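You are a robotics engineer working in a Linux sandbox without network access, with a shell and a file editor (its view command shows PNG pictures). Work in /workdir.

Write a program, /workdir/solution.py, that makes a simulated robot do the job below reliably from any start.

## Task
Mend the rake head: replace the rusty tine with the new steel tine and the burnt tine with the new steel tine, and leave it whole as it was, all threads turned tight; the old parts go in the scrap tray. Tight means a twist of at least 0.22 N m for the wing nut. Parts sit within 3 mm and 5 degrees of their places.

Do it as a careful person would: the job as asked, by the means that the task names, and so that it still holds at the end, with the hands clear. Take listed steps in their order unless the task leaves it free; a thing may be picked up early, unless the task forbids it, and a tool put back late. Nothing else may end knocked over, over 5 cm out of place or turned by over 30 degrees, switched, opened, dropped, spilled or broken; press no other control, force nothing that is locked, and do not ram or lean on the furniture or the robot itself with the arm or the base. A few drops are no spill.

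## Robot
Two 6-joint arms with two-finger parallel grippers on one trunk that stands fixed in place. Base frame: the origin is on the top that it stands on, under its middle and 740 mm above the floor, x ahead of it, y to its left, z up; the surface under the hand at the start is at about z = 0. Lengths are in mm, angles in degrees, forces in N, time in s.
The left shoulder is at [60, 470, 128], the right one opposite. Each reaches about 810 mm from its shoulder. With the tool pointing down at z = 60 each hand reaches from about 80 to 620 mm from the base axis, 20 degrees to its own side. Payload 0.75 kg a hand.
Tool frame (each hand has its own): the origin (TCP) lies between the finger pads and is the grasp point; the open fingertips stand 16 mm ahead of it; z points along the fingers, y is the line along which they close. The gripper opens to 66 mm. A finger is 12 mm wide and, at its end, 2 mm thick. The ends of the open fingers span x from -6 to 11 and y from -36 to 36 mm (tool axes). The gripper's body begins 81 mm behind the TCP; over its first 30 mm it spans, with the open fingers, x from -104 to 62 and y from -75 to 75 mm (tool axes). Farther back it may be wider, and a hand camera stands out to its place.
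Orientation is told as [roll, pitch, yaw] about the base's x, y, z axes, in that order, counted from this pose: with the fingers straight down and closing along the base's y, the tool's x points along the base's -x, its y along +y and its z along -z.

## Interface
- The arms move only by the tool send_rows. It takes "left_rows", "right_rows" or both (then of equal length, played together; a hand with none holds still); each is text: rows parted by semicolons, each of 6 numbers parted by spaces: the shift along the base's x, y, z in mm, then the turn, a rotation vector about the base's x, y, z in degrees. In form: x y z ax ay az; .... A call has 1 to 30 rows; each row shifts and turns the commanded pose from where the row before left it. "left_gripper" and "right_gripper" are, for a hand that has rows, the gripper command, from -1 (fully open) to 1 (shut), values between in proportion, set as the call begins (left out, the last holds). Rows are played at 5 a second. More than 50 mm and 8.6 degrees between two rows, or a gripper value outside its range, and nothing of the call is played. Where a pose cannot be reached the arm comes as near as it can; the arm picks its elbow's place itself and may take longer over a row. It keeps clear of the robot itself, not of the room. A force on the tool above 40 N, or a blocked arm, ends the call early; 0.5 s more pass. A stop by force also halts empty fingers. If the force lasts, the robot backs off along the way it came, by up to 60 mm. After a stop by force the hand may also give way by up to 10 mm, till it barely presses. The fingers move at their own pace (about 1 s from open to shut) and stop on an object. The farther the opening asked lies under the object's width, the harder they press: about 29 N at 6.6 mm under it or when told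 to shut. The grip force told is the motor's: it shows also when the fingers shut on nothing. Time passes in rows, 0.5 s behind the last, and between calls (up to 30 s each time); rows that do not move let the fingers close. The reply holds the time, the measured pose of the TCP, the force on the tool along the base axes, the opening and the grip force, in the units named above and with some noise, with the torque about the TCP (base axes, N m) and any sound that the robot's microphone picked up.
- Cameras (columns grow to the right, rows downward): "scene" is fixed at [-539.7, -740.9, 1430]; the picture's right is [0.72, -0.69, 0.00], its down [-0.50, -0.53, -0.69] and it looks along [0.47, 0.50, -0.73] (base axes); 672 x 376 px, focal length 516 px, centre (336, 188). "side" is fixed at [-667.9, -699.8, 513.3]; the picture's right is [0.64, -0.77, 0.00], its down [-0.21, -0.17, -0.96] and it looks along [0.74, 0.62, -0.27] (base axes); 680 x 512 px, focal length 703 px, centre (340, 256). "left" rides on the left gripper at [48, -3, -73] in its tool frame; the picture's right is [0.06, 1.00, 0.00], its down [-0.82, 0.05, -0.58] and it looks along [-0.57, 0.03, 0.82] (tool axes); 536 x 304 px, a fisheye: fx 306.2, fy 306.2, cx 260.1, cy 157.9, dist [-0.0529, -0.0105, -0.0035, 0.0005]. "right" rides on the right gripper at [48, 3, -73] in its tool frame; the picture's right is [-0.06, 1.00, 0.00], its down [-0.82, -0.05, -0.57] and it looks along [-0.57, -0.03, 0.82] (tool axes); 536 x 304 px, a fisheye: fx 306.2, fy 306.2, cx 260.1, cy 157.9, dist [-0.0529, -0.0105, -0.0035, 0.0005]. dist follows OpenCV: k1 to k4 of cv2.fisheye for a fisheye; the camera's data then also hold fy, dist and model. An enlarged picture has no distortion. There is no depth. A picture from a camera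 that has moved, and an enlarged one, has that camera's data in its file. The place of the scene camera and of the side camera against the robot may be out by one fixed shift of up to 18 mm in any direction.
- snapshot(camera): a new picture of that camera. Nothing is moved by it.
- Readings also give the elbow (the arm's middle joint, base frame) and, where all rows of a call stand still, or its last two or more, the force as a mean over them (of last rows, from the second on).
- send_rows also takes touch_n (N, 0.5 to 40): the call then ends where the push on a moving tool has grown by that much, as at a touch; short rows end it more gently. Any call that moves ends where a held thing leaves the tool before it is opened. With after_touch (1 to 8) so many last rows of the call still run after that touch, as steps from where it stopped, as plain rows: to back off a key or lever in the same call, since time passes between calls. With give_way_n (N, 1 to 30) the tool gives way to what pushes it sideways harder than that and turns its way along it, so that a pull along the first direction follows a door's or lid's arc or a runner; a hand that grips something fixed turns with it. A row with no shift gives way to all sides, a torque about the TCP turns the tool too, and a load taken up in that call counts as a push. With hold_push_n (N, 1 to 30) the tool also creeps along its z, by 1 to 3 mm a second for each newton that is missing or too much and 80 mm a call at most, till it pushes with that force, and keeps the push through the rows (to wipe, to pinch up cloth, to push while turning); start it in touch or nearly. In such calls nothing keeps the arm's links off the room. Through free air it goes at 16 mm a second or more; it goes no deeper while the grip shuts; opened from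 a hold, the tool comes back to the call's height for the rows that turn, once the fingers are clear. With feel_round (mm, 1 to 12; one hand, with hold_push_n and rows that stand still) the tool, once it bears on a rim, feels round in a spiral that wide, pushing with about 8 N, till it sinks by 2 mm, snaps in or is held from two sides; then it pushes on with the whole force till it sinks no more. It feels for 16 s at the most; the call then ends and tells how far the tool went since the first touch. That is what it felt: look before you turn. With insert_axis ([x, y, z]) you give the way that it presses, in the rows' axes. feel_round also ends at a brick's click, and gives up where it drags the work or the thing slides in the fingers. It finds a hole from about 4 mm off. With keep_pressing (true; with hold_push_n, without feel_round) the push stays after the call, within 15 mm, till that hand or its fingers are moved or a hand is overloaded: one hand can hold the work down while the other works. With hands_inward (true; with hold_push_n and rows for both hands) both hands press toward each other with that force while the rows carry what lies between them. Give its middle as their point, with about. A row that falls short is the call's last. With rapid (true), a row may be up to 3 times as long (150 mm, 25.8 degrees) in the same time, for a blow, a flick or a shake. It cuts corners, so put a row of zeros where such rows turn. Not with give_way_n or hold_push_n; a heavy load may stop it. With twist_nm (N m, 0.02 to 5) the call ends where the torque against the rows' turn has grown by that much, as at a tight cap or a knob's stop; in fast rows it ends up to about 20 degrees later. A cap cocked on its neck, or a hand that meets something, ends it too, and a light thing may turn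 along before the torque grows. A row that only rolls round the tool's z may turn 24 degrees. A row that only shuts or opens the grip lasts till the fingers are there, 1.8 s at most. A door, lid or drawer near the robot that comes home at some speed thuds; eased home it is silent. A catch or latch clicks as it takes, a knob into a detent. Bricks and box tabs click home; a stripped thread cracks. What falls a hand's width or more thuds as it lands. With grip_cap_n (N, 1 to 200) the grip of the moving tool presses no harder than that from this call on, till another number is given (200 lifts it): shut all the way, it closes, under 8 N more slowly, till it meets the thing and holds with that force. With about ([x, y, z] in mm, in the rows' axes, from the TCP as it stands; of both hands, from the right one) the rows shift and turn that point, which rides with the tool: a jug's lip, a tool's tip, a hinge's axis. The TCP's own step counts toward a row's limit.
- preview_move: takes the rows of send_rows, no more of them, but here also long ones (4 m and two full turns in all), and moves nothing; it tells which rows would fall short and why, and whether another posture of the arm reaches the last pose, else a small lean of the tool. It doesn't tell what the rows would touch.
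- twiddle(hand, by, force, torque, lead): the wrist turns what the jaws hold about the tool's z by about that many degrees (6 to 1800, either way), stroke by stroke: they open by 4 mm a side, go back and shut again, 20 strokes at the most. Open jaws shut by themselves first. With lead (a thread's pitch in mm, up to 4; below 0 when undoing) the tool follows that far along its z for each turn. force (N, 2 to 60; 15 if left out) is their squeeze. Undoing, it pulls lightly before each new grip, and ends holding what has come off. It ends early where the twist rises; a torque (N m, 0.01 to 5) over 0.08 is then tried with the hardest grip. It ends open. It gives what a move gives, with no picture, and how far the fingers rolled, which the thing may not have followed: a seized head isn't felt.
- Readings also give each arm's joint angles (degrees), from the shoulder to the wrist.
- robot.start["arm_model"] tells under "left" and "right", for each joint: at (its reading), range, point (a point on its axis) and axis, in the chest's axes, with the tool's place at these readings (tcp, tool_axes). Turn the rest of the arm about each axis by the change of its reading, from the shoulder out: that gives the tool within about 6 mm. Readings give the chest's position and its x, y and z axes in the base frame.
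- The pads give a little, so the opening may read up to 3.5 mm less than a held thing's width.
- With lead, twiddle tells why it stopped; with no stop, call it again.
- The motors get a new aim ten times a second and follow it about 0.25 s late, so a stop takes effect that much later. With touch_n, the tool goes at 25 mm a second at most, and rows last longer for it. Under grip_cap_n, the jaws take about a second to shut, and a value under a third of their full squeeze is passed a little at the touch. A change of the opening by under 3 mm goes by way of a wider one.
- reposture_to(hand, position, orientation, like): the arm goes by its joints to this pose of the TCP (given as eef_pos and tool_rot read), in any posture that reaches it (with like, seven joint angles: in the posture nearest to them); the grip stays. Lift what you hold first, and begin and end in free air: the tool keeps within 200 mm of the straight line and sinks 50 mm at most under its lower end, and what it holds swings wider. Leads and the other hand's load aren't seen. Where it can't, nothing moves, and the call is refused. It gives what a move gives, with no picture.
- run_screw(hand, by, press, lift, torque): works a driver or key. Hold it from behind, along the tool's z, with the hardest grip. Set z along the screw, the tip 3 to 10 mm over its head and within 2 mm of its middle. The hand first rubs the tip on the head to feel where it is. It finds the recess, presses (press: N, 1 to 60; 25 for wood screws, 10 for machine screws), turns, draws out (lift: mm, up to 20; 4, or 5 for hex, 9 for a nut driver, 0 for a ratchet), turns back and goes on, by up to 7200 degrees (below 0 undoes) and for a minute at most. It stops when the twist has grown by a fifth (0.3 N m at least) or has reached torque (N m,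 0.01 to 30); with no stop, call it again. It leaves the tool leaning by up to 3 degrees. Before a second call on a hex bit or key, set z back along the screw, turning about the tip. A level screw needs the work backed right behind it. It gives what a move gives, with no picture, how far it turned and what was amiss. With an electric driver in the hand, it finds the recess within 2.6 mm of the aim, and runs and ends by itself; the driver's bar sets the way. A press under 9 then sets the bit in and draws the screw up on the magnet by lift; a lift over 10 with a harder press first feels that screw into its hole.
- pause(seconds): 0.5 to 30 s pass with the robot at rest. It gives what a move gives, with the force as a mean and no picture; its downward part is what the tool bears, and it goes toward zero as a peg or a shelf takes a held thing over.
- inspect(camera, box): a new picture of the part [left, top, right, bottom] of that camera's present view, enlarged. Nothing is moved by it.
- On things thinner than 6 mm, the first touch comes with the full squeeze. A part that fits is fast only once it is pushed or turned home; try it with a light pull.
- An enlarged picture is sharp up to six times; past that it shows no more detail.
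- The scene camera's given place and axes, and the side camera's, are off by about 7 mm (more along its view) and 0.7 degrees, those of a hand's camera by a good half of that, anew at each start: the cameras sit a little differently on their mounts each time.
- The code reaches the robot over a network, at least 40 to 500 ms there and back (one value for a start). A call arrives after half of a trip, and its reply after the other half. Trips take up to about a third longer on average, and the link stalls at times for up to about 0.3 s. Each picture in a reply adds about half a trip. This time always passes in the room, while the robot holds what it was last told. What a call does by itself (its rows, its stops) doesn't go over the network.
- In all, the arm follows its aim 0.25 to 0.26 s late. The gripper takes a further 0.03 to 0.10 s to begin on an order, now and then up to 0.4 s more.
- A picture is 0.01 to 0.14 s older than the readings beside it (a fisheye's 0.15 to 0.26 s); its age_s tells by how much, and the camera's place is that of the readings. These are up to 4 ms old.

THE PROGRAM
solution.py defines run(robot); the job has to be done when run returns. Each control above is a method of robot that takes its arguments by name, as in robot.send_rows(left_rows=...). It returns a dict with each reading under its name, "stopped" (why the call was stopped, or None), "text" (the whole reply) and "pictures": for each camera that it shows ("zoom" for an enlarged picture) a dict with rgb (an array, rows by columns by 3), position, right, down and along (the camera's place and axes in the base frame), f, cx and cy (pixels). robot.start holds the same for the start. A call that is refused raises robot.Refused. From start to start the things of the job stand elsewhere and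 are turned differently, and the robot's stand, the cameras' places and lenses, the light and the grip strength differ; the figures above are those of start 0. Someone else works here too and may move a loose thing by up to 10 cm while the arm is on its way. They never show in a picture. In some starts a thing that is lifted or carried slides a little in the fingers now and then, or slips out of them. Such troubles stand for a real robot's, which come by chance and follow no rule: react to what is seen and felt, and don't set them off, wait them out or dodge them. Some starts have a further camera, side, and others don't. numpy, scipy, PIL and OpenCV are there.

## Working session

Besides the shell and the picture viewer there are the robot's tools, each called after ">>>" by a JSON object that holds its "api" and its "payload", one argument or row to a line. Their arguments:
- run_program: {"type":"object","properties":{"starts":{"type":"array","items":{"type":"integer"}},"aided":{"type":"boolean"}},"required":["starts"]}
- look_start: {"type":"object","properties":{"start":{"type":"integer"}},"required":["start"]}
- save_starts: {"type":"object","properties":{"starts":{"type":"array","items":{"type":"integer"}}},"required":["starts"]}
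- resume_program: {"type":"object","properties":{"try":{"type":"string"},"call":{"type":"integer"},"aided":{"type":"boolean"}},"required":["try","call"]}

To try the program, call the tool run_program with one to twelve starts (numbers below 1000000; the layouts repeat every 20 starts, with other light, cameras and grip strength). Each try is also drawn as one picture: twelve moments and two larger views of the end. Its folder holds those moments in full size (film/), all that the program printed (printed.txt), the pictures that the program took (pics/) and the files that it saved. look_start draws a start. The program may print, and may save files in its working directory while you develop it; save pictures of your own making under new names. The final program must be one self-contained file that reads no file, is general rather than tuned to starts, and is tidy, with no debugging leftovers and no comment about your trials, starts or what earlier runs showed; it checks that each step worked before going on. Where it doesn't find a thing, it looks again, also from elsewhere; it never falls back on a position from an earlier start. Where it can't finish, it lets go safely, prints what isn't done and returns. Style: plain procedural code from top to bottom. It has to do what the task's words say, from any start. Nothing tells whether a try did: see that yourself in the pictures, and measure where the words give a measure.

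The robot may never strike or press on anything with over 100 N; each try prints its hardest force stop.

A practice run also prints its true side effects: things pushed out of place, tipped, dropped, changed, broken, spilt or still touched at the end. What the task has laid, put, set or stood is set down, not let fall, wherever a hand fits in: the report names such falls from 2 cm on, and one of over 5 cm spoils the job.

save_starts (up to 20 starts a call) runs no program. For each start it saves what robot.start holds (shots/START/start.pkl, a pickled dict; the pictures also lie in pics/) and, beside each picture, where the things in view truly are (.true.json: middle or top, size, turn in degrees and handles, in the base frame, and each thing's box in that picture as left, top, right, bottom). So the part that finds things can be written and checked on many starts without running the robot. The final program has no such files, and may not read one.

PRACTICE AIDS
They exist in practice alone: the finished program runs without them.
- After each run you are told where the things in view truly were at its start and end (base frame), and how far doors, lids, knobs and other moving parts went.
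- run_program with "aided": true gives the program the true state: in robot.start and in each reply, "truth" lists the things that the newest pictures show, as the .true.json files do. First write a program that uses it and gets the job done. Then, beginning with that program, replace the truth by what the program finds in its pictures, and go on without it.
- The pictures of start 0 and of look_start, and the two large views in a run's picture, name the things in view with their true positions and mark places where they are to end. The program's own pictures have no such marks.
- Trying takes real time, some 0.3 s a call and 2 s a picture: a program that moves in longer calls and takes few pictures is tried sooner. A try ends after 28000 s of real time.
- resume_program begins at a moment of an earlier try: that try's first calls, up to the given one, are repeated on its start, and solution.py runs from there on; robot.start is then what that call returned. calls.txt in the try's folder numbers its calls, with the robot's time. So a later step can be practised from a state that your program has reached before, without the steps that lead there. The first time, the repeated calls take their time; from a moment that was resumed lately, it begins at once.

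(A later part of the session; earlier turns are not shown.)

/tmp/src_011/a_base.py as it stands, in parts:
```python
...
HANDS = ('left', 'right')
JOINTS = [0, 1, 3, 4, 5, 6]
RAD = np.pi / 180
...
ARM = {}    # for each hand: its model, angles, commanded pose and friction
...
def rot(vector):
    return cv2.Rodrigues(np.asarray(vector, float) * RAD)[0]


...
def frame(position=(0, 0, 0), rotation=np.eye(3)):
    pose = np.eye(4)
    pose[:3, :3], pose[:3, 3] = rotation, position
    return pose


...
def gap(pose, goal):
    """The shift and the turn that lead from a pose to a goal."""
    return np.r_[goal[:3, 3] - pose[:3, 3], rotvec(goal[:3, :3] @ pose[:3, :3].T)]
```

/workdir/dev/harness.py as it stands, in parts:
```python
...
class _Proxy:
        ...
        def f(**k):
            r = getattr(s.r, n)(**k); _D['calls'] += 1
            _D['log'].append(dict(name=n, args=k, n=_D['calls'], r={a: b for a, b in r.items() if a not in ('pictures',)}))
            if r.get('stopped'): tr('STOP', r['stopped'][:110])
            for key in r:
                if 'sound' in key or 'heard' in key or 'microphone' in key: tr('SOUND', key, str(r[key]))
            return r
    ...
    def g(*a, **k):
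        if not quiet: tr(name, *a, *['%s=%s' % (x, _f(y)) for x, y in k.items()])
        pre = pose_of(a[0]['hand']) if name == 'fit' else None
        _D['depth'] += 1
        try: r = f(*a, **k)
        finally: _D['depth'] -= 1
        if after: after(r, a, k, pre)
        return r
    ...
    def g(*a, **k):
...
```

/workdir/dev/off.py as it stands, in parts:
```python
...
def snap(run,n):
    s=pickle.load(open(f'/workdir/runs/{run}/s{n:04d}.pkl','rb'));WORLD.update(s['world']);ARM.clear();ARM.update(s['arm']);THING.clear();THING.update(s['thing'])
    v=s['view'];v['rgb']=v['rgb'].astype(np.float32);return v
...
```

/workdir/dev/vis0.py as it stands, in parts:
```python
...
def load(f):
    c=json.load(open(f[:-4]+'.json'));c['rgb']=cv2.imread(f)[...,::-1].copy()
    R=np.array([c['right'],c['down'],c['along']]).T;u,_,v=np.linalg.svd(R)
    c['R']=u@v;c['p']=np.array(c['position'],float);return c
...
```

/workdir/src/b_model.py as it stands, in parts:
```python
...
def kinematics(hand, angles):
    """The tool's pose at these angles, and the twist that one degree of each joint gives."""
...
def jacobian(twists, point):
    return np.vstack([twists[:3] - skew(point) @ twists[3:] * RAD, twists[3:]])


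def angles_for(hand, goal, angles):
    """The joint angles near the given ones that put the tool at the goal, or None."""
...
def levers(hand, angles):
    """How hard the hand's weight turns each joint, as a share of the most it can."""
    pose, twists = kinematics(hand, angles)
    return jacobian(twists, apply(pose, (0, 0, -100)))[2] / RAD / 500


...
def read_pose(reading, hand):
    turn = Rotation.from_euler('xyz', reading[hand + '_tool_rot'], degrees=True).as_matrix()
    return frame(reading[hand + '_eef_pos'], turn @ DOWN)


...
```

```bash
cd /workdir/dev; cat > t13.py <<'E'
from off import *
run,h=sys.argv[1:3];a,b=map(int,sys.argv[3:5])
L=pickle.load(open('/workdir/runs/%s/log.pkl'%run,'rb'))
s=snap(run,[int(f[-8:-4]) for f in sorted(glob.glob('/workdir/runs/%s/s*.pkl'%run))][0])
n0=[int(f[-8:-4]) for f in sorted(glob.glob('/workdir/runs/%s/s*.pkl'%run))][0]
cmd=ARM[h]['command'];out=[]
for e in L[n0:]:
    r=e['r']
    if e['name']!='send_rows' or h+'_rows' not in e['args']: continue
    rows=np.array([[float(x) for x in row.split()] for row in e['args'][h+'_rows'].split(';')])
    for q in rows: cmd=frame(cmd[:3,3]+q[:3],rot(q[3:])@cmd[:3,:3])
    m=read_pose(r,h);g=gap(m,cmd)
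    if a<=e['n']<=b: out.append('%3d dz%6.1f g%5s w%4.1f z%6.1f lag%s F%s %s'%(e['n'],rows[:,2].sum(),'%.1f'%e['args'][h+'_gripper'] if h+'_gripper' in e['args'] else '',r[h+'_gripper_width'],m[2,3],g.round(1),np.array(r[h+'_force']).round(0),'STOP' if r['stopped'] else ''))
    if r['stopped']: cmd=m
print('\n'.join(out))
print(L[193]['r']['text'][:900])
E
python3 t13.py 013_start31 left 70 215
```

```text
 70 dz  12.8 g      w54.0 z 183.4 lag[-0.6 -2.6 11.5 -2.8 -1.2 -0.1] F[ 2. -5. -2.] 
 71 dz -32.3 g      w54.0 z 155.3 lag[ 0.3 -2.5  7.3 -1.9 -0.9  0.2] F[  6. -13.   3.] 
 73 dz  -6.5 g      w54.0 z 156.2 lag[ 5.3 -4.8 -0.1 -1.4 -0.5  0.9] F[-5. 11. -2.] 
 74 dz  -0.2 g      w54.0 z 156.8 lag[ 4.  -4.7 -0.9 -1.7 -0.9  0.8] F[-4. 10. -3.] 
 75 dz  -0.1 g      w54.0 z 156.7 lag[ 2.1 -1.3 -0.9 -0.7 -0.3  0.8] F[ 2. -3.  2.] 
 76 dz  -0.0 g      w54.0 z 156.3 lag[ 2.  -2.1 -0.5 -0.9 -0.3  0.8] F[ 2. -5.  2.] 
 77 dz   6.1 g  1.0 w37.8 z 156.2 lag[ 3.6 -2.8  5.6 -1.8 -0.8  1.3] F[ 0. -4.  1.] 
 78 dz  -0.1 g -0.6 w53.8 z 156.9 lag[ 2.7 -3.4  4.8 -1.9 -1.1 -0.3] F[-2.  2. -2.] 
 80 dz  -6.6 g      w53.8 z 155.9 lag[ 2.7 -4.1 -0.8 -1.4 -0.8  0.2] F[-6. 11. -3.] 
 81 dz   4.9 g  1.0 w36.4 z 155.6 lag[ 3.  -2.6  4.4 -1.7 -0.9  1.1] F[ 2. -6.  2.] 
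 82 dz  -0.3 g -0.6 w54.3 z 156.4 lag[ 2.4 -2.2  3.3 -1.7 -0.9 -0.4] F[ 1. -2.  0.] 
 83 dz   0.8 g  1.0 w36.4 z 155.8 lag[ 2.3 -3.4  4.7 -1.8 -0.9  1.2] F[ 2. -5. -1.] 
 84 dz  -0.6 g -0.6 w54.3 z 155.3 lag[ 2.9 -4.   4.6 -2.1 -1.  -0.2] F[-4.  6. -5.] 
 85 dz  -0.6 g  1.0 w36.1 z 155.4 lag[ 2.7 -0.9  3.9 -1.3 -0.6  1.3] F[  6. -13.   4.] 
 86 dz   0.1 g -0.6 w54.0 z 154.9 lag[ 2.2 -4.4  4.5 -2.  -1.1 -0.3] F[-3.  6. -4.] 
 88 dz  12.5 g      w54.0 z 160.4 lag[ 2.6 -3.3 11.5 -2.7 -1.3  0.3] F[ 0. -1. -3.] 
 89 dz -14.0 g      w54.0 z 160.2 lag[ 3.  -3.8 -2.3 -1.2 -0.7  0.3] F[-2.  5. -1.] 
 90 dz  -0.0 g      w54.0 z 159.6 lag[ 3.2 -4.  -1.7 -1.1 -0.8  0.3] F[-2.  4. -1.] 
 91 dz   6.8 g  1.0 w37.8 z 159.6 lag[ 5.  -2.4  5.1 -1.7 -0.9  1.6] F[-2.  3.  0.] 
 92 dz   0.0 g -0.6 w53.8 z 161.7 lag[ 2.  -3.7  3.  -1.9 -1.  -0.3] F[-4.  7. -3.] 
 93 dz   2.2 g  1.0 w38.1 z 162.1 lag[ 2.3 -4.6  4.8 -2.1 -0.8  0.9] F[-2.  7. -0.] 
 94 dz   0.4 g -0.6 w54.0 z 162.8 lag[ 3.3 -2.8  4.5 -1.8 -1.2 -0.2] F[-1. -1. -0.] 
 95 dz   0.6 g  1.0 w38.1 z 162.7 lag[ 2.8 -3.9  5.2 -2.  -0.8  1.2] F[-1.  1.  0.] 
 96 dz  -0.0 g -0.6 w54.0 z 163.1 lag[ 2.7 -3.6  4.8 -1.9 -1.1 -0.5] F[-4.  6. -4.] 
 97 dz   0.3 g  1.0 w38.1 z 163.1 lag[ 3.9 -3.1  5.2 -1.9 -0.8  0.8] F[-1.  2.  0.] 
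 98 dz   0.0 g -0.6 w54.0 z 165.7 lag[ 2.7 -3.5  2.6 -1.8 -1.   0.1] F[-4.  8. -4.] 
100 dz  -7.9 g      w54.0 z 160.2 lag[ 4.8 -3.4  0.2 -1.3 -0.8  0.1] F[-7. 12. -4.] 
101 dz  -0.2 g      w54.0 z 159.6 lag[ 4.8 -2.8  0.6 -1.5 -1.1  0. ] F[-6. 10. -4.] 
102 dz   4.5 g  1.0 w36.1 z 159.2 lag[ 8.  -1.2  5.5 -1.9 -1.1  1.9] F[-0. -5. -1.] 
103 dz  -0.4 g -0.6 w54.0 z 159.0 lag[ 0.8 -4.3  5.3 -2.  -1.1 -0.6] F[-3.  6. -3.] 
104 dz  -0.2 g  1.0 w36.1 z 159.7 lag[ 4.7 -2.6  4.4 -1.9 -0.8  1.1] F[-1. -1.  0.] 
105 dz   0.7 g -0.6 w54.0 z 161.6 lag[ 3.1 -3.7  3.3 -2.1 -1.2 -0.4] F[-4.  7. -3.] 
106 dz   1.9 g  1.0 w36.4 z 160.7 lag[ 2.7 -3.8  6.  -1.9 -1.   1.1] F[ 3. -6.  4.] 
107 dz  -0.9 g -0.6 w54.6 z 162.3 lag[ 3.4 -3.6  3.5 -2.  -1.1 -0.3] F[-2.  3. -2.] 
108 dz   1.6 g  1.0 w36.4 z 161.9 lag[ 3.8 -1.8  5.5 -1.6 -0.8  1.1] F[ 0. -2. -0.] 
109 dz  -0.4 g -0.6 w53.5 z 161.2 lag[ 3.7 -3.   5.8 -1.9 -1.2 -0.3] F[-1.  1. -2.] 
111 dz   0.1 g      w53.5 z 163.8 lag[ 3.4 -3.3  3.3 -1.9 -1.2  0.1] F[-5.  9. -4.] 
112 dz  -4.3 g      w53.5 z 163.9 lag[ 2.7 -2.3 -1.1 -1.1 -0.7  0.6] F[0. 0. 2.] 
113 dz  -1.7 g      w53.5 z 163.4 lag[ 2.5 -2.4 -2.3 -1.  -0.6  0.6] F[-2.  4.  0.] 
114 dz   7.8 g  1.0 w37.8 z 164.0 lag[ 4.4 -0.9  4.9 -1.6 -0.8  1.2] F[ 3. -8.  3.] 
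115 dz   0.6 g -0.6 w53.8 z 162.3 lag[ 2.4 -3.2  7.1 -2.2 -1.1 -0.4] F[ 0. -1. -2.] 
117 dz  -1.0 g      w53.8 z 163.1 lag[ 3.5 -3.5  5.4 -2.2 -1.2  0.1] F[ 0. -0. -1.] 
118 dz  -0.1 g      w53.8 z 163.4 lag[ 3.8 -2.   4.9 -1.7 -1.3  0.1] F[-0.  0. -2.] 
119 dz  -6.4 g      w53.8 z 163.3 lag[ 3.4 -2.9 -1.4 -1.2 -1.   0.1] F[-4.  6. -3.] 
120 dz   6.0 g  1.0 w37.8 z 163.8 lag[ 5.7 -0.8  4.1 -1.5 -0.7  1.1] F[ 0. -2.  1.] 
121 dz   4.8 g      w37.8 z 168.0 lag[ 4.  -2.7  4.8 -1.5 -0.6  0.2] F[-5.  7. -4.] 
122 dz  23.6 g      w37.8 z 196.9 lag[ 3.  -2.8 -0.5 -1.3 -0.2 -0.2] F[-5. 12. -5.] 
124 dz-143.5 g      w37.8 z  61.6 lag[ 0.7 -2.3 -8.7 -0.1 -0.2  0.3] F[-1. -1.  3.] 
126 dz -30.1 g      w37.8 z  31.4 lag[-1.4 -2.8 -8.7  0.2 -0.4  0.1] F[1. 0. 2.] 
127 dz   0.2 g      w37.8 z  30.6 lag[-1.  -5.1 -7.7 -0.7  0.  -0.1] F[2. 1. 2.] 
128 dz -16.9 g      w36.7 z  19.2 lag[ -0.5  -3.  -13.2   0.   -0.5   0.2] F[ 1.  3. 16.] 
129 dz   9.1 g      w36.7 z  19.5 lag[ 0.5 -6.2 -4.4 -1.1 -0.2  0.2] F[ 0. -4. -2.] 
130 dz   0.0 g -0.6 w53.8 z  19.7 lag[-0.4 -6.5 -4.6 -1.1  0.1  0.4] F[ 0. -1. -3.] 
131 dz  45.0 g      w53.8 z  60.7 lag[ 0.3 -8.8 -0.6 -1.8 -0.2 -0.1] F[-0.  1. -5.] 
133 dz 134.4 g -0.6 w53.8 z 197.0 lag[ 5.4 -4.7 -2.5 -1.3 -0.9  0.1] F[-4.  6. -3.] 
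135 dz -19.6 g      w53.8 z 183.2 lag[ 3.2 -1.7 -8.3 -0.6 -0.5  0.1] F[-1. -0.  3.] 
136 dz -30.1 g      w53.8 z 153.0 lag[ 2.7 -1.  -8.2 -0.5 -0.5  0.5] F[-0. -2.  3.] 
138 dz   0.0 g      w53.8 z 152.3 lag[ 2.8 -1.4 -7.5 -0.5 -0.5  0.9] F[ 1. -2.  5.] 
139 dz   4.9 g  1.0 w36.1 z 152.7 lag[ 3.9 -2.6 -2.9 -1.2 -0.7  1.3] F[ 2. -3.  0.] 
140 dz   0.5 g -0.6 w54.3 z 152.8 lag[ 3.3 -3.2 -2.6 -1.2 -1.  -0.4] F[-2.  1. -1.] 
142 dz   6.9 g      w54.3 z 157.1 lag[ 2.8 -3.4  0.1 -1.7 -1.3 -0. ] F[ 4. -4.  0.] 
143 dz -10.4 g      w54.3 z 154.1 lag[ 3.4 -2.5 -7.3 -0.4 -0.6  0.5] F[-0.  1.  2.] 
144 dz  -0.1 g      w54.3 z 153.8 lag[ 4.4 -2.5 -7.1 -0.4 -0.9  0.3] F[-2.  2.  0.] 
145 dz  -0.0 g      w54.3 z 153.5 lag[ 3.6 -2.8 -6.9 -0.5 -0.8  0.1] F[-2.  2.  1.] 
146 dz   3.1 g  1.0 w36.1 z 152.7 lag[ 6.5  0.3 -3.  -0.7 -0.9  1.4] F[ 3. -8.  0.] 
147 dz  -0.8 g -0.6 w54.0 z 152.5 lag[ 4.  -3.  -3.6 -1.1 -1.2 -0.3] F[-1.  1. -2.] 
148 dz  -0.2 g  1.0 w35.3 z 152.5 lag[ 0.8 -2.3 -3.8 -0.6 -0.3  1. ] F[ 4. -4.  0.] 
149 dz   0.1 g -0.6 w54.3 z 152.5 lag[ 4.  -3.3 -3.7 -1.1 -1.1 -0.5] F[-2.  2. -1.] 
151 dz   0.6 g      w54.3 z 153.4 lag[ 5.3 -5.  -4.  -1.2 -0.8  0.2] F[-3.  4. -2.] 
152 dz  10.4 g      w54.3 z 158.4 lag[ 4.4 -4.5  1.3 -2.  -1.4  0.2] F[ 1. -2. -3.] 
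153 dz -10.0 g      w54.3 z 155.7 lag[ 4.5 -4.3 -6.  -0.9 -0.9  0.5] F[-2.  2.  0.] 
154 dz   2.6 g  1.0 w36.4 z 155.3 lag[ 5.5 -2.9 -3.  -1.1 -0.7  1.4] F[-0. -2. -1.] 
155 dz  -0.4 g -0.6 w53.5 z 154.2 lag[ 3.4 -3.4 -2.2 -1.1 -1.1 -0.2] F[ 0. -2. -0.] 
157 dz   6.6 g      w53.5 z 157.3 lag[ 4.2 -4.   1.2 -1.6 -1.6  0.4] F[ 0. -1. -3.] 
158 dz  -8.3 g      w53.5 z 154.0 lag[ 4.8 -5.4 -3.8 -1.  -0.8  0.8] F[-4.  6. -2.] 
159 dz  10.0 g      w53.5 z 157.9 lag[ 4.2 -4.9  2.4 -1.8 -1.9  0.3] F[ 0. -2. -4.] 
160 dz  -9.4 g      w53.5 z 155.6 lag[ 3.6 -4.4 -4.7 -0.8 -1.   0.4] F[-2.  3.  0.] 
161 dz   1.9 g  1.0 w36.1 z 155.3 lag[ 4.8 -2.5 -2.5 -0.9 -0.7  1.4] F[ 1. -5.  3.] 
162 dz  -0.2 g -0.6 w54.3 z 154.7 lag[ 3.3 -3.5 -2.1 -1.1 -1.1 -0.3] F[-1. -0. -2.] 
163 dz  -0.7 g  1.0 w35.8 z 155.0 lag[ 0.5 -3.6 -3.2 -1.  -0.2  1. ] F[ 2. -1.  0.] 
164 dz   0.5 g -0.6 w53.8 z 154.7 lag[ 3.9 -4.1 -2.3 -1.3 -1.3 -0.5] F[-1.  0. -2.] 
165 dz  -0.6 g  1.0 w35.8 z 155.1 lag[ 1.6 -1.8 -3.3 -0.8 -0.2  1. ] F[ 3. -6.  1.] 
166 dz   0.7 g -0.6 w53.8 z 154.9 lag[ 3.1 -4.2 -2.5 -1.3 -1.   0.1] F[-1.  1. -0.] 
167 dz  -0.4 g  1.0 w35.6 z 154.9 lag[ 0.1 -2.9 -2.9 -0.8  0.1  1.2] F[ 3. -4.  0.] 
168 dz   0.2 g -0.6 w53.5 z 154.6 lag[ 4.1 -4.6 -2.3 -1.4 -1.4 -0.2] F[-1.  0. -2.] 
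170 dz   0.8 g      w53.5 z 156.6 lag[ 5.  -5.7 -3.5 -1.  -1.2  0.5] F[-5.  6. -2.] 
171 dz   9.1 g      w53.5 z 160.6 lag[ 4.1 -4.9  1.6 -1.8 -1.8  0.5] F[ 1. -3. -3.] 
172 dz  -9.3 g      w53.5 z 157.5 lag[ 3.8 -4.8 -4.7 -0.7 -1.   0.9] F[-3.  4. -1.] 
173 dz   2.2 g  1.0 w36.1 z 157.8 lag[ 3.9 -3.2 -2.8 -1.1 -0.5  1.5] F[ 2. -5.  2.] 
174 dz   0.5 g -0.6 w54.3 z 157.9 lag[ 4.  -4.8 -2.4 -1.4 -1.3 -0.3] F[-1.  1. -1.] 
175 dz  -0.1 g  1.0 w36.1 z 158.2 lag[ 0.1 -4.4 -2.8 -1.2 -0.3  0.9] F[ 5. -5.  4.] 
176 dz   0.5 g -0.6 w54.0 z 158.4 lag[ 4.  -4.  -2.5 -1.1 -1.3 -0.5] F[-1.  2. -2.] 
177 dz  -0.1 g  1.0 w36.1 z 158.3 lag[ 0.9 -3.6 -2.5 -1.1 -0.2  1. ] F[ 6. -6.  2.] 
178 dz   0.2 g -0.6 w54.0 z 158.5 lag[ 3.6 -4.5 -2.5 -1.3 -1.3 -0.3] F[-3.  2. -2.] 
179 dz  -0.1 g  1.0 w35.8 z 158.7 lag[ 0.2 -3.6 -2.7 -1.  -0.2  0.8] F[ 5. -6.  1.] 
180 dz   0.4 g -0.6 w53.8 z 158.8 lag[ 3.7 -4.5 -2.4 -1.3 -1.3 -0.4] F[-2.  5. -2.] 
182 dz   6.6 g      w53.8 z 161.7 lag[ 3.6 -4.4  1.3 -1.8 -1.7  0.2] F[ 0. -2. -2.] 
183 dz  -4.8 g  1.0 w37.8 z 162.7 lag[ 4.4 -4.1 -4.5 -1.2 -0.7  1.2] F[-1. -0.  5.] 
184 dz   1.1 g -0.6 w53.8 z 161.5 lag[ 3.5 -3.9 -2.2 -1.1 -1.2 -0.3] F[-3.  1. -2.] 
186 dz  -3.5 g      w53.8 z 159.3 lag[ 5.1 -5.3 -3.4 -0.9 -1.2  0.5] F[-3.  5. -2.] 
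187 dz   1.2 g  1.0 w36.1 z 159.6 lag[ 3.8 -2.1 -2.6 -0.9 -0.7  0.9] F[ 2. -5.  2.] 
188 dz  13.4 g      w36.1 z 166.7 lag[ 4.1 -5.1  3.7 -1.6 -1.1  0.1] F[ 1. -1. -4.] 
189 dz  25.4 g      w36.1 z 193.4 lag[ 2.  -4.4  2.4 -1.8 -0.9 -0.3] F[-0.  1. -4.] 
191 dz-146.1 g      w36.1 z  62.6 lag[  0.7  -2.6 -12.9   0.1  -0.2  -0.1] F[-0. -1.  3.] 
193 dz -32.8 g      w36.1 z  27.8 lag[  1.9  -2.7 -10.8   0.3  -0.2   0.2] F[-1. -1.  4.] 
194 dz -16.4 g      w36.1 z  18.6 lag[  2.7  -2.9 -18.    0.1  -0.3   0.7] F[1. 1. 2.] STOP
195 dz  -7.7 g      w36.1 z  18.3 lag[-0.2  3.4 -7.4  1.6  0.3  0. ] F[ 0. 11. 27.] 
196 dz   0.0 g -0.6 w52.6 z  18.6 lag[ 7.5  3.7 -7.7  1.5 -0.4  0.6] F[-9. 11. 30.] 
197 dz  43.6 g      w54.0 z  49.0 lag[ 0.5 -3.7  5.5 -0.8  0.1  0.2] F[-0.  1. -5.] 
199 dz 127.2 g -0.4 w46.2 z 175.8 lag[ 1.4  0.8  5.9 -0.4 -0.7  0.1] F[-6.  6. -2.] 
203 dz  -8.8 g      w46.2 z 166.1 lag[-4.   1.8  6.9 -0.5 -0.7 -0. ] F[ 6. -6.  2.] 
204 dz   0.1 g      w46.2 z 166.3 lag[-1.9  2.   6.8 -0.3 -0.7 -0.3] F[ 2. -2. -1.] 
205 dz  -0.2 g      w46.2 z 166.2 lag[-0.9  2.6  6.7 -0.1 -1.   0.2] F[ 2. -3. -0.] 
206 dz  -0.1 g      w46.2 z 166.1 lag[-0.7  1.   6.7 -0.5 -1.1 -0.2] F[ 2.  1. -2.] 
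207 dz -31.7 g      w46.2 z 142.0 lag[-1.7  1.8 -0.8  0.4 -0.4 -0.6] F[ 0. -0.  3.] 
210 dz   0.1 g      w46.2 z 139.8 lag[-1.2  2.1  1.4  0.2 -0.2 -0.5] F[ 1. -2.  4.] 
211 dz   7.1 g      w46.2 z 140.1 lag[-0.5  2.3  8.3 -0.6 -1.1  0.1] F[ 3. -4. -1.] 
212 dz  -2.1 g      w46.2 z 140.2 lag[ 0.8  1.   6.1 -0.3 -0.8  0.1] F[ 2. -2.  0.] 
213 dz   0.0 g  1.0 w29.7 z 140.2 lag[ 0.7  1.1  6.1 -0.2 -0.8  0.2] F[-2.  3. -1.] 
214 dz  47.4 g      w29.7 z 180.5 lag[ 1.4  1.6 13.2 -1.3 -1.6  0.1] F[ 1. -2. -6.] 
clock: 471.0
left_eef_pos: [69.5, 247.6, 18.6]
left_tool_rot: [-3.9, 0.2, -88.8]
left_force: [0.8, 1.1, 1.5]
left_wrist_torque: [-0.08, -0.11, -0.04]
left_gripper_width: 36.1
left_grasp_force: 33.2
left_joint angles: [84.1, -8.3, 0.0, 144.3, 5.5, 44.7, -8.7]
left_elbow: [62.0, 455.2, 432.9]
right_eef_pos: [267.4, -341.4, 290.5]
right_tool_rot: [-0.7, -2.5, 1.8]
right_force: [0.2, 0.5, 1.1]
right_wrist_torque: [0.01, 0.02, 0.0]
right_gripper_width: 54.3
right_grasp_force: 0.1
right_joint angles: [33.3, -21.8, 0.0, 100.0, -1.9, 100.1, 31.1]
right_elbow: [13.2, -501.2, 428.9]
left joints allow a turn about the tool's z of: [160.0, -180.0]
chest position: [0.0, 0.0, 127.8]
chest axes: [[1.0, 0.0, 0.0], [0.0, 1.0, 0.0], [0.0, 0.0, 1.0]]
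stops so far: 1, the hardest at 41 N
stopped in row 5 (left hand): the force on the tool passed its limit at 41 N (the readings are from after the stop); the 
```

```bash
cd /workdir/runs; grep -n "^ 1[12][0-9] " 013_start31/trace.txt | sed -n '8,30p' | cut -c1-200; cd ../dev; cat > t14.py <<'E'
from off import *
L=pickle.load(open('/workdir/runs/013_start31/log.pkl','rb'))
for e in L[119:122]:
    r=e['r'];print(e['n'],e['name'],str(e['args'])[:600]);print('   ',e.get('follow'));print(r['text'].split('chest axes')[1][60:])
E
python3 t14.py; python3 t13.py 013_start31 right 1 70 | awk 'NR%2==0'| cut -c1-90
```

```text
157: 116  pin view116 [nut,0] 0.62 on rake [  2.13   5.81 145.04] [  -0.     -0.   -151.72]
158: 116  settle l<258.2 6.3 162.5 y-152.0 t0.0> tolerance=0.70
159: 119   = off [ 0.22  0.11  1.52 -0.1  -0.95 -0.03] F[-4.2  6.5 -2.9] Tz0.06 w53.8
160: 120  roll 179.87 <257.3 6.0 164.2 y26.9 t1.5> F[ 0.2 -2.   0.6] Tz-0.11 w37.8
161: 120  move l<257.3 6.0 172.2 y26.9 t1.5> speed=3
162: 121   = off [ 0.29 -0.55 -3.89 -0.16 -0.18  0.56] F[-4.8  7.1 -3.9] Tz0.03 w37.8
163: 121  move l<257.3 6.0 196.2 y26.9 t1.5> speed=8
164: 122   = off [ 1.02  0.08  1.17 -0.34 -0.54  0.41] F[-4.8 12.2 -4.8] Tz0.07 w37.8
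165: 123  fit view123 True [ 2.47 -3.89 -3.42 -0.2  -0.61 -0.64] stand 1.00 rake 1.00 strip 0.89
166: 123  pin view123 [nut,0] 0.50 on left [-0.94  0.03 18.72] [ 1.06  0.88 -0.09]
167: 123  travel left <60.0 170.0 58.0 y-90.0 t0.0>
168: 124   = off [ 0.76  0.45  2.7  -0.48  0.08 -0.49] F[-0.8 -0.9  2.6] Tz0.03 w37.8
169: 125  fit view125 True [ 0.03 -0.35 -0.24 -0.01  0.05  0.03] stand 1.00
170: 125  pin view125 [nut,0] 0.56 on left [-1.36  0.   18.66] [ 1.26 -0.33  0.07]
171: 125  settle l<59.6 171.3 30.7 y-90.5 t1.3> tolerance=2
172: 127   = off [ 0.53  0.77 -1.77 -0.04  0.65  0.12] F[1.6 0.7 2.1] Tz-0.02 w37.8
173: 127  move l<59.6 171.3 12.7 y-90.5 t1.3> speed=4
174: 128   = off [ 0.69  0.04  4.82 -0.26  0.17  0.08] F[ 1.2  2.6 15.5] Tz-0.14 w36.7
120 send_rows {'left_rows': '0.297 1.209 6.031 -0.566 -0.264 0.088; 0.000 0.000 0.000 0.000 0.000 0.000; 0.000 0.000 0.000 0.668 1.550 22.420; 0.000 0.000 0.000 0.668 1.550 22.420; 0.000 0.000 0.000 0.668 1.550 22.420; 0.000 0.000 0.000 0.668 1.550 22.420; 0.000 0.000 0.000 0.668 1.550 22.420; 0.000 0.000 0.000 0.668 1.550 22.420; 0.000 0.000 0.000 0.668 1.550 22.420; 0.000 0.000 0.000 0.668 1.550 22.420', 'left_gripper': 1.0}
    None

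121 send_rows {'left_rows': '-1.463 -2.206 -0.499 -0.017 -0.077 -0.293; -0.012 0.025 2.667 -0.001 -0.002 -0.040; -0.011 0.026 2.667 -0.000 -0.003 -0.041; 0.000 0.000 0.000 0.000 0.000 0.000'}
    {'left': {'err': array([-0.04,  0.07, -0.86,  0.11,  1.  , -0.61]), 'lag': array([-0.31, -0.36, -0.27,  0.05, -0.98, -0.08]), 'fric': (array([-0.15, -1.1 ,  0.98, -0.24, -2.06,  0.17]), array([0.06, 0.73, 0.22, 0.09, 0.1 , 0.25])), 'free': None, 'n': 3}}

122 send_rows {'left_rows': '0.119 -0.156 2.735 0.003 -0.102 -0.235; -0.092 0.201 6.971 0.032 0.026 -0.252; -0.082 0.206 6.970 0.033 0.024 -0.255; -0.072 0.212 6.969 0.034 0.021 -0.258; 0.000 0.000 0.000 0.000 0.000 0.000'}
    {'left': {'err': array([-0.04,  0.37, -0.41,  0.38,  0.55, -0.41]), 'lag': array([-0.3 , -0.15,  0.39,  0.31, -1.44, -0.48]), 'fric': (array([-0.15, -1.25,  1.23, -0.25, -2.17,  0.16]), array([0.06, 0.73, 0.22, 0.09, 0.1 , 0.25])), 'free': None, 'n': 4}}

  6 dz-122.2 g -0.6 w54.0 z 195.3 lag[ 1.   3.  -3.5  0.2 -0.2 -0.1] F[ 1. -0.  3.] 
  9 dz -26.0 g      w54.0 z 151.6 lag[ 0.1  1.8 -2.9  0.5 -0.2 -0. ] F[1. 1. 3.] 
 12 dz   4.3 g  1.0 w36.4 z 150.9 lag[ 1.7  2.6  2.2  1.  -0.8  0.8] F[-1. -4.  0.] 
 15 dz  -0.0 g      w54.3 z 151.7 lag[ 1.2  2.9  0.9  1.3 -0.6 -0.1] F[ 1.  1. -0.] 
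 17 dz  -0.8 g  1.0 w36.1 z 151.0 lag[-0.5  1.1  0.7  0.5 -0.3  0.8] F[ 2. -0.  0.] 
 19 dz   0.1 g  1.0 w36.1 z 151.7 lag[ 0.1  0.3 -0.7  0.5 -0.3  0.2] F[-1. -0.  0.] 
 21 dz   0.1 g  1.0 w36.1 z 152.3 lag[ 0.5  1.1 -0.6  0.5 -0.5  0.1] F[-1. -0. -0.] 
 24 dz   5.0 g      w54.3 z 152.4 lag[ 1.9  2.4  4.9  1.8 -1.1 -0.8] F[ 0.  3. -3.] 
 26 dz  -3.4 g  1.0 w38.1 z 155.8 lag[ 0.9  2.3 -0.1  0.9 -0.7  0.7] F[2. 3. 3.] 
 28 dz   0.3 g  1.0 w37.8 z 156.4 lag[ 2.7  1.8  0.1  0.9 -1.   0.2] F[-1.  0. -0.] 
 30 dz  -0.2 g  1.0 w37.8 z 156.6 lag[ 2.5  1.7  0.1  0.8 -0.9  0.4] F[-2. -2.  1.] 
 32 dz  -0.1 g  1.0 w37.8 z 156.8 lag[ 2.2  1.1  0.2  0.8 -0.9  0.5] F[-1. -0. -0.] 
 35 dz  -0.2 g      w53.8 z 156.8 lag[ 1.2  2.4  0.3  1.4 -0.5 -1. ] F[1. 1. 0.] 
 37 dz   1.4 g  1.0 w36.7 z 156.5 lag[ 0.1  1.1  1.9  0.9 -0.7  0.3] F[2. 4. 0.] 
 39 dz  -0.1 g  1.0 w36.1 z 156.6 lag[ 2.5 -0.3  1.4  0.7 -0.8 -0.2] F[3. 8. 0.] 
 41 dz  -0.1 g  1.0 w36.1 z 157.0 lag[ 0.7  0.6  1.1  0.7 -0.8  0.5] F[ 1.  2. -1.] 
 43 dz  -0.1 g  1.0 w36.1 z 157.5 lag[ 2.3 -0.5  1.   0.6 -1.1  0.3] F[ 1.  5. -0.] 
 46 dz  -0.2 g      w54.3 z 159.5 lag[ 0.5  5.1 -0.5  1.1 -0.3 -0.3] F[-2. -6. -1.] 
 48 dz   2.5 g  1.0 w36.7 z 158.9 lag[ 0.9  3.2  2.   1.3 -0.8  0.2] F[-0. -2. -1.] 
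 51 dz  -0.4 g      w53.8 z 159.4 lag[ 0.9  2.7  0.9  1.3 -0.3 -1. ] F[ 0.  0. -1.] 
 53 dz   1.1 g  1.0 w37.8 z 160.2 lag[-0.3  3.   1.1  1.1 -0.7  0.5] F[ 0. -0. -0.] 
 55 dz  25.7 g      w37.8 z 191.4 lag[ 0.4  3.2  7.3  2.1 -1.4 -0.3] F[ 2.  0. -4.] 
 59 dz -30.2 g      w37.8 z  31.0 lag[-0.2  1.9 -5.3  0.4  0.1 -0.3] F[1. 1. 2.] 
 61 dz   7.5 g      w36.4 z  17.1 lag[ 0.7  5.4 -2.1  1.3 -0.1 -0.6] F[-0. -1.  2.] 
 63 dz  43.1 g      w54.3 z  55.9 lag[-1.9  7.2  2.2  1.9 -0.1 -0.1] F[-1. -0. -5.] 
clock: 471.0
left_tool_rot: [-3.9, 0.2, -88.8]
left_wrist_torque: [-0.08, -0.11, -0.04]
left_grasp_force: 33.2
left_elbow: [62.0, 455.2, 432.9]
right_tool_rot: [-0.7, -2.5, 1.8]
right_wrist_torque: [0.01, 0.02, 0.0]
right_grasp_force: 0.1
right_elbow: [13.2, -501.2, 428.9]
chest position: [0.0, 0.0, 127.8]
stops so far: 1, the hardest at 41 N
```

```bash
cd /workdir/dev; cat > t14.py <<'E'
from off import *
for st in range(20):
    s=pickle.load(open(f'/workdir/shots/{st}/start.pkl','rb'))
    print(st,s['left_eef_pos'],s['left_tool_rot'],s['right_eef_pos'],s['right_tool_rot'],s['left_force'])
E
python3 t14.py; cat ../runs/013_start31/calls.txt | head -8; ls ../runs/013_start31 | grep -v "^[sv]0"; python3 t13.py 013_start20 left 60 105 | cut -c1-90 | head -40
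```

```text
0 [287.6, 206.8, 298.2] [0.8, 0.8, -0.2] [275.7, -83.2, 296.5] [-1.1, 0.6, 0.4] [0.0, 0.2, 0.5]
1 [287.5, 206.7, 298.0] [0.8, 0.8, -0.2] [284.6, -48.8, 296.4] [-0.5, 0.3, 0.5] [0.4, -0.3, 0.1]
2 [260.6, 125.4, 297.5] [1.0, 0.6, -0.3] [277.6, -75.9, 296.2] [-1.1, 0.7, 0.4] [0.1, -0.2, 0.0]
3 [296.1, 194.8, 298.0] [0.8, 0.7, -0.2] [270.8, -99.0, 297.0] [-1.0, 0.6, 0.3] [0.5, 0.1, -0.6]
4 [281.1, 67.0, 296.3] [1.1, 0.6, -0.4] [307.8, -174.8, 297.8] [-0.8, 0.7, 0.3] [-0.9, 0.4, -1.3]
5 [306.1, 179.2, 297.2] [1.0, 0.8, -0.1] [396.3, -468.3, 289.3] [-0.1, 1.1, 0.0] [0.0, 0.2, -0.3]
6 [276.3, 86.7, 296.8] [1.0, 0.6, -0.3] [396.3, -472.1, 289.8] [0.1, 1.1, -0.1] [-0.5, -0.5, -0.1]
7 [337.2, 299.2, 298.2] [0.7, 0.9, -0.2] [283.1, -53.5, 296.1] [-1.1, 0.6, 0.4] [0.4, 0.2, 0.0]
8 [257.1, 133.1, 297.5] [1.0, 0.5, -0.2] [278.9, -71.1, 296.4] [-1.1, 0.6, 0.5] [0.4, 0.7, 0.4]
9 [292.6, 199.8, 297.5] [0.9, 0.7, -0.3] [271.1, -98.3, 296.6] [-1.1, 0.7, 0.4] [-0.4, -0.3, 0.0]
10 [312.0, 167.1, 297.2] [0.9, 0.8, -0.3] [274.5, -88.9, 296.9] [-1.0, 0.6, 0.5] [-0.8, -0.3, 0.4]
11 [283.7, 56.6, 296.1] [1.1, 0.6, -0.4] [289.9, -202.8, 298.3] [-0.8, 0.7, 0.2] [0.8, 0.0, 0.2]
12 [304.2, 181.2, 297.2] [0.9, 0.8, -0.3] [274.5, -87.5, 296.5] [-1.0, 0.6, 0.5] [-0.2, 0.1, 0.0]
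13 [306.0, 178.3, 297.5] [0.9, 0.7, -0.2] [274.2, -88.5, 296.3] [-1.1, 0.6, 0.4] [0.3, -0.4, -0.3]
14 [399.0, 420.7, 297.7] [0.3, 1.2, 0.0] [396.4, -469.0, 290.5] [0.0, 1.1, -0.1] [-0.5, 0.0, 0.2]
15 [310.6, 170.1, 297.1] [0.9, 0.8, -0.1] [281.7, -60.2, 296.0] [-1.1, 0.7, 0.4] [0.1, -0.5, -0.5]
16 [305.6, 179.5, 297.9] [0.8, 0.7, -0.2] [277.8, -76.8, 296.3] [-1.1, 0.7, 0.4] [0.7, 0.4, 0.4]
17 [289.1, 205.0, 297.9] [0.8, 0.7, -0.2] [396.2, -469.3, 289.8] [-0.2, 1.2, -0.1] [0.0, -0.1, -0.1]
18 [287.7, 207.1, 298.4] [0.8, 0.7, -0.1] [300.4, -470.3, 323.9] [0.1, 0.9, 0.1] [-0.2, 1.3, 0.0]
19 [269.8, 105.6, 296.9] [1.0, 0.6, -0.2] [396.5, -469.6, 289.9] [-0.1, 1.2, 0.2] [-0.5, -0.5, 0.5]
1 2.4 s send_rows
2 2.8 s snapshot
3 9.1 s send_rows
4 9.5 s snapshot
5 14.8 s send_rows
6 16.9 s send_rows
7 17.4 s snapshot
8 20.6 s send_rows
calls.txt
ck01_4.pkl
ck02_64.pkl
ck03_132.pkl
ck04_198.pkl
ck05_225.pkl
ck06_231.pkl
ck07_253.pkl
ck08_283.pkl
ck09_315.pkl
film
film.png
log.pkl
pics
printed.txt
solution.py
trace.txt
 70 dz -99.1 g -0.6 w54.0 z 188.6 lag[ 0.5 -5.9  0.5 -1.4 -0.6 -0.2] F[-5.  7. -2.] 
 72 dz -16.5 g      w54.0 z 167.9 lag[-1.2 -2.   4.7 -1.7 -1.   0.4] F[ 5. -7.  2.] 
 73 dz   4.3 g      w54.0 z 169.5 lag[-2.  -2.4  7.4 -2.2 -1.   0.1] F[ 4. -6. -1.] 
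 74 dz   2.7 g      w54.0 z 172.7 lag[-1.6 -1.8  7.  -1.8 -0.9 -0.1] F[ 5. -7.  1.] 
 75 dz -39.5 g      w54.2 z 152.1 lag[  0.3  -2.3 -11.9   0.2   0.    0.3] F[ 2. -3. 16.] 
 77 dz  -1.5 g      w53.8 z 151.6 lag[ 11.    1.6 -12.9   0.3  -0.2   0.7] F[-8.  7. 12.] 
 78 dz  -7.9 g      w54.2 z 151.5 lag[ 16.7   7.8 -20.7   1.1  -0.3   1.4] F[-9.  4. 20.] 
 79 dz  -4.4 g      w54.5 z 151.4 lag[ 19.8   9.7 -25.    1.4  -0.4   1.8] F[-9. -2. 30.] 
 80 dz  -4.3 g      w54.5 z 151.5 lag[ 22.1  11.6 -29.4   1.8  -0.1   2.2] F[-11.   2.  31
 81 dz  -2.8 g      w54.7 z 151.3 lag[ 24.5  13.6 -32.    2.2  -0.1   2. ] F[-10.  -2.  38
 82 dz  -3.6 g      w54.2 z 152.2 lag[ 26.7  15.7 -36.5   2.9  -0.    2.1] F[ 2. -3.  6.] 
 83 dz -13.7 g  1.0 w36.1 z 152.2 lag[-11.9   0.9 -13.7   0.4   0.1  -0.1] F[ 7. -5.  9.] 
 84 dz   0.4 g -0.6 w53.7 z 152.7 lag[ 10.6  13.3 -13.8   2.    0.8   0.1] F[ -0. -11.  15
 86 dz   7.0 g      w53.9 z 153.3 lag[ 5.1  8.1 -7.4  1.2  0.3  0.2] F[ 1. -5.  6.] 
 87 dz  -7.1 g      w54.2 z 152.1 lag[ 14.7   9.6 -13.3   1.2   0.4   1.1] F[-9.  3. 13.] 
 88 dz  13.4 g      w54.1 z 152.2 lag[ 4.4  6.3  0.   0.3 -0.1  0.5] F[ 2. -8.  4.] 
 89 dz   0.1 g      w54.2 z 152.1 lag[-6.9 -1.6  0.2 -0.1  0.5 -0.8] F[ 6. -5.  4.] 
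 90 dz  -9.2 g      w53.8 z 152.0 lag[-8.3 -6.  -9.   0.4  1.1 -1.2] F[-2. 10.  7.] 
 91 dz  13.3 g      w54.2 z 152.5 lag[-4.  -2.4  3.8 -0.8 -0.  -0.8] F[ 3. -1. -0.] 
 92 dz  -8.7 g  1.0 w36.1 z 152.3 lag[-5.9 -4.4 -4.7 -1.7 -0.9 -0.1] F[0. 2. 8.] 
 93 dz   0.3 g -0.6 w54.2 z 152.6 lag[ 8.2  8.7 -4.6  0.4  0.1  0. ] F[ 0. -9.  8.] 
 94 dz  -0.0 g  1.0 w15.0 z 151.7 lag[  3.3 -11.5  -3.8  -3.6  -2.4   0.2] F[-13.  22.  10
 95 dz  -0.3 g -0.6 w54.2 z 153.4 lag[17.  13.8 -5.8  0.9 -0.4  0.5] F[-4. -9.  8.] 
 97 dz   8.6 g      w54.0 z 153.0 lag[ 0.9  3.4  3.2 -2.  -0.1  0.1] F[ 4. -8.  2.] 
 98 dz   4.7 g      w54.0 z 155.5 lag[-3.7  0.   5.4 -2.5 -0.  -1. ] F[ 5. -8.  1.] 
 99 dz   1.0 g      w54.0 z 156.7 lag[ 0.7  3.3  5.2 -2.3  0.2 -0.2] F[  5. -10.   0.] 
100 dz  -0.1 g      w54.0 z 157.2 lag[-0.   1.9  4.7 -2.5  0.1 -0.4] F[ 5. -9.  1.] 
101 dz -14.1 g      w54.0 z 147.6 lag[-1.4 -3.9  0.1 -1.9  0.  -0.6] F[-5.  8. -1.] 
102 dz  16.1 g      w54.0 z 152.8 lag[ 2.4  1.1 11.  -3.3 -0.3  0.2] F[ 0. -1. -3.] 
103 dz -11.9 g  1.0 w14.7 z 152.4 lag[ 2.6  2.7 -0.5 -1.3 -1.5  1.1] F[-1.  0. -0.] 
104 dz   0.1 g -0.6 w58.2 z 147.5 lag[ 6.9  4.6  4.5 -0.4 -1.2 -3.9] F[-3. -7.  0.] Traceback (most recent call last):
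  File "/workdir/dev/t13.py", line 16, in <module>
    print(L[193]['r']['text'][:900])
          ~^^^^^
IndexError: list index out of range
```

```bash
cd /workdir/dev; cat > t15.py <<'E'
from off import *
def data(run,h):
    L=pickle.load(open('/workdir/runs/%s/log.pkl'%run,'rb'))
    n0=[int(f[-8:-4]) for f in sorted(glob.glob('/workdir/runs/%s/s*.pkl'%run))][0];snap(run,n0)
    cmd=ARM[h]['command'];out=[];stops=0
    for e in L[n0:]:
        r=e['r']
        if e['name']!='send_rows' or h+'_rows' not in e['args']: continue
        rows=np.array([[float(x) for x in row.split()] for row in e['args'][h+'_rows'].split(';')])
        for q in rows: cmd=frame(cmd[:3,3]+q[:3],rot(q[3:])@cmd[:3,:3])
        m=read_pose(r,h)
        if r['stopped']: cmd=m;stops+=1
        a=angles_for(h,m,np.array(r[h+'_joint angles'])[JOINTS]);aim=angles_for(h,cmd,a)
        if aim is None: continue
        p,tw=kinematics(h,a);J=jacobian(tw,p[:3,3])
        tau=J[:3].T@np.array(r[h+'_force'])/RAD/1000+J[3:].T@np.array(r[h+'_wrist_torque'])
        f=e.get('follow',{}).get(h,{})
        out.append((e['n'],stops,aim-a,tau,levers(h,a),bool(f.get('free')),f.get('n',0),np.linalg.solve(J,np.eye(6)[:,:3])))
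    return out
if __name__=='__main__':
  for run in ('013_start31','013_start27','013_start24','013_start20'):
    for h in HANDS:
        D=[d for d in data(run,h) if d[1]==0]
        if len(D)<30: continue
        lag,tau,lev=(np.array([d[k] for d in D]) for k in (2,3,4))
        print(run,h,len(D))
        for j in range(6):
            A=np.c_[np.ones(len(D)),tau[:,j],lev[:,j]];c=np.linalg.lstsq(A,lag[:,j],rcond=1e-4)[0]
            print('  j',j,'coef',c,'resid %.3f'%np.std(lag[:,j]-A@c),'lag sd %.2f tau sd %.2f'%(lag[:,j].std(),tau[:,j].std()),'tau p90 %.2f'%np.percentile(np.abs(tau[:,j]),90))
E
python3 t15.py
```

```text
013_start31 left 109
  j 0 coef [-0.02 -0.35  0.  ] resid 0.165 lag sd 0.19 tau sd 0.29 tau p90 0.53
  j 1 coef [ 2.64 -0.19  3.24] resid 0.472 lag sd 0.77 tau sd 0.93 tau p90 1.48
  j 2 coef [-1.79 -0.07 -3.9 ] resid 0.305 lag sd 0.35 tau sd 1.73 tau p90 3.01
  j 3 coef [-0.12 -0.53  4.63] resid 0.210 lag sd 0.23 tau sd 0.16 tau p90 0.28
  j 4 coef [ -1.92  -0.05 -41.26] resid 0.313 lag sd 0.33 tau sd 1.10 tau p90 2.05
  j 5 coef [ 0.2  -4.36 -0.  ] resid 0.311 lag sd 0.52 tau sd 0.09 tau p90 0.13
013_start31 right 130
  j 0 coef [ 0.13 -0.37  0.  ] resid 0.245 lag sd 0.27 tau sd 0.28 tau p90 0.44
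  j 1 coef [ 0.97 -0.36  1.49] resid 0.504 lag sd 0.75 tau sd 1.27 tau p90 1.73
  j 2 coef [-0.85 -0.16 -1.61] resid 0.400 lag sd 0.46 tau sd 1.42 tau p90 2.56
  j 3 coef [ -0.08  -0.43 -13.36] resid 0.161 lag sd 0.18 tau sd 0.18 tau p90 0.31
  j 4 coef [-1.15 -0.08 13.84] resid 0.407 lag sd 0.41 tau sd 0.87 tau p90 1.51
  j 5 coef [ 0.49 -3.35  0.  ] resid 0.331 lag sd 0.45 tau sd 0.09 tau p90 0.13
013_start27 left 124
  j 0 coef [-0.13 -0.58  0.  ] resid 0.171 lag sd 0.35 tau sd 0.52 tau p90 0.79
  j 1 coef [ 1.1  -0.32  2.  ] resid 0.324 lag sd 0.53 tau sd 1.12 tau p90 1.34
  j 2 coef [ 1.31 -0.12  1.99] resid 0.232 lag sd 0.29 tau sd 1.37 tau p90 2.28
  j 3 coef [ 0.08 -0.92 -8.34] resid 0.225 lag sd 0.35 tau sd 0.28 tau p90 0.33
  j 4 coef [ -1.49  -0.19 -61.88] resid 0.396 lag sd 0.47 tau sd 0.85 tau p90 1.33
  j 5 coef [-0.03 -4.95 -0.  ] resid 0.463 lag sd 0.74 tau sd 0.12 tau p90 0.16
013_start27 right 60
  j 0 coef [-0.06 -0.18  0.  ] resid 0.140 lag sd 0.15 tau sd 0.25 tau p90 0.47
  j 1 coef [ 1.45 -0.    2.78] resid 0.531 lag sd 0.67 tau sd 1.30 tau p90 1.77
  j 2 coef [-1.26 -0.1  -2.87] resid 0.302 lag sd 0.39 tau sd 2.28 tau p90 3.81
  j 3 coef [-0.07  0.07 -1.92] resid 0.131 lag sd 0.13 tau sd 0.13 tau p90 0.24
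  j 4 coef [ -1.37   0.03 -88.69] resid 0.226 lag sd 0.26 tau sd 1.71 tau p90 3.18
  j 5 coef [ 0.27 -6.18 -0.  ] resid 0.340 lag sd 0.57 tau sd 0.07 tau p90 0.10
013_start24 right 56
  j 0 coef [ 0.03 -0.31  0.  ] resid 0.169 lag sd 0.18 tau sd 0.23 tau p90 0.38
  j 1 coef [ 2.13 -0.37  3.24] resid 0.365 lag sd 0.63 tau sd 0.73 tau p90 0.95
  j 2 coef [-0.5  -0.1  -1.35] resid 0.231 lag sd 0.26 tau sd 1.09 tau p90 1.77
  j 3 coef [ -0.09  -0.48 -47.63] resid 0.152 lag sd 0.18 tau sd 0.17 tau p90 0.28
  j 4 coef [ -1.37  -0.17 -16.36] resid 0.303 lag sd 0.32 tau sd 0.64 tau p90 1.19
  j 5 coef [ 0.25 -5.29 -0.  ] resid 0.307 lag sd 0.60 tau sd 0.10 tau p90 0.13
013_start20 right 55
  j 0 coef [ 0.01 -0.32  0.  ] resid 0.133 lag sd 0.16 tau sd 0.25 tau p90 0.43
  j 1 coef [ 1.99 -0.23  2.77] resid 0.502 lag sd 0.70 tau sd 1.22 tau p90 1.41
  j 2 coef [-2.21 -0.13 -4.56] resid 0.247 lag sd 0.37 tau sd 1.75 tau p90 2.55
  j 3 coef [ -0.19  -0.09 -60.  ] resid 0.144 lag sd 0.16 tau sd 0.14 tau p90 0.22
  j 4 coef [-1.46 -0.19  7.06] resid 0.386 lag sd 0.45 tau sd 1.25 tau p90 2.06
  j 5 coef [ 0.24 -5.23  0.  ] resid 0.328 lag sd 0.52 tau sd 0.08 tau p90 0.12
```

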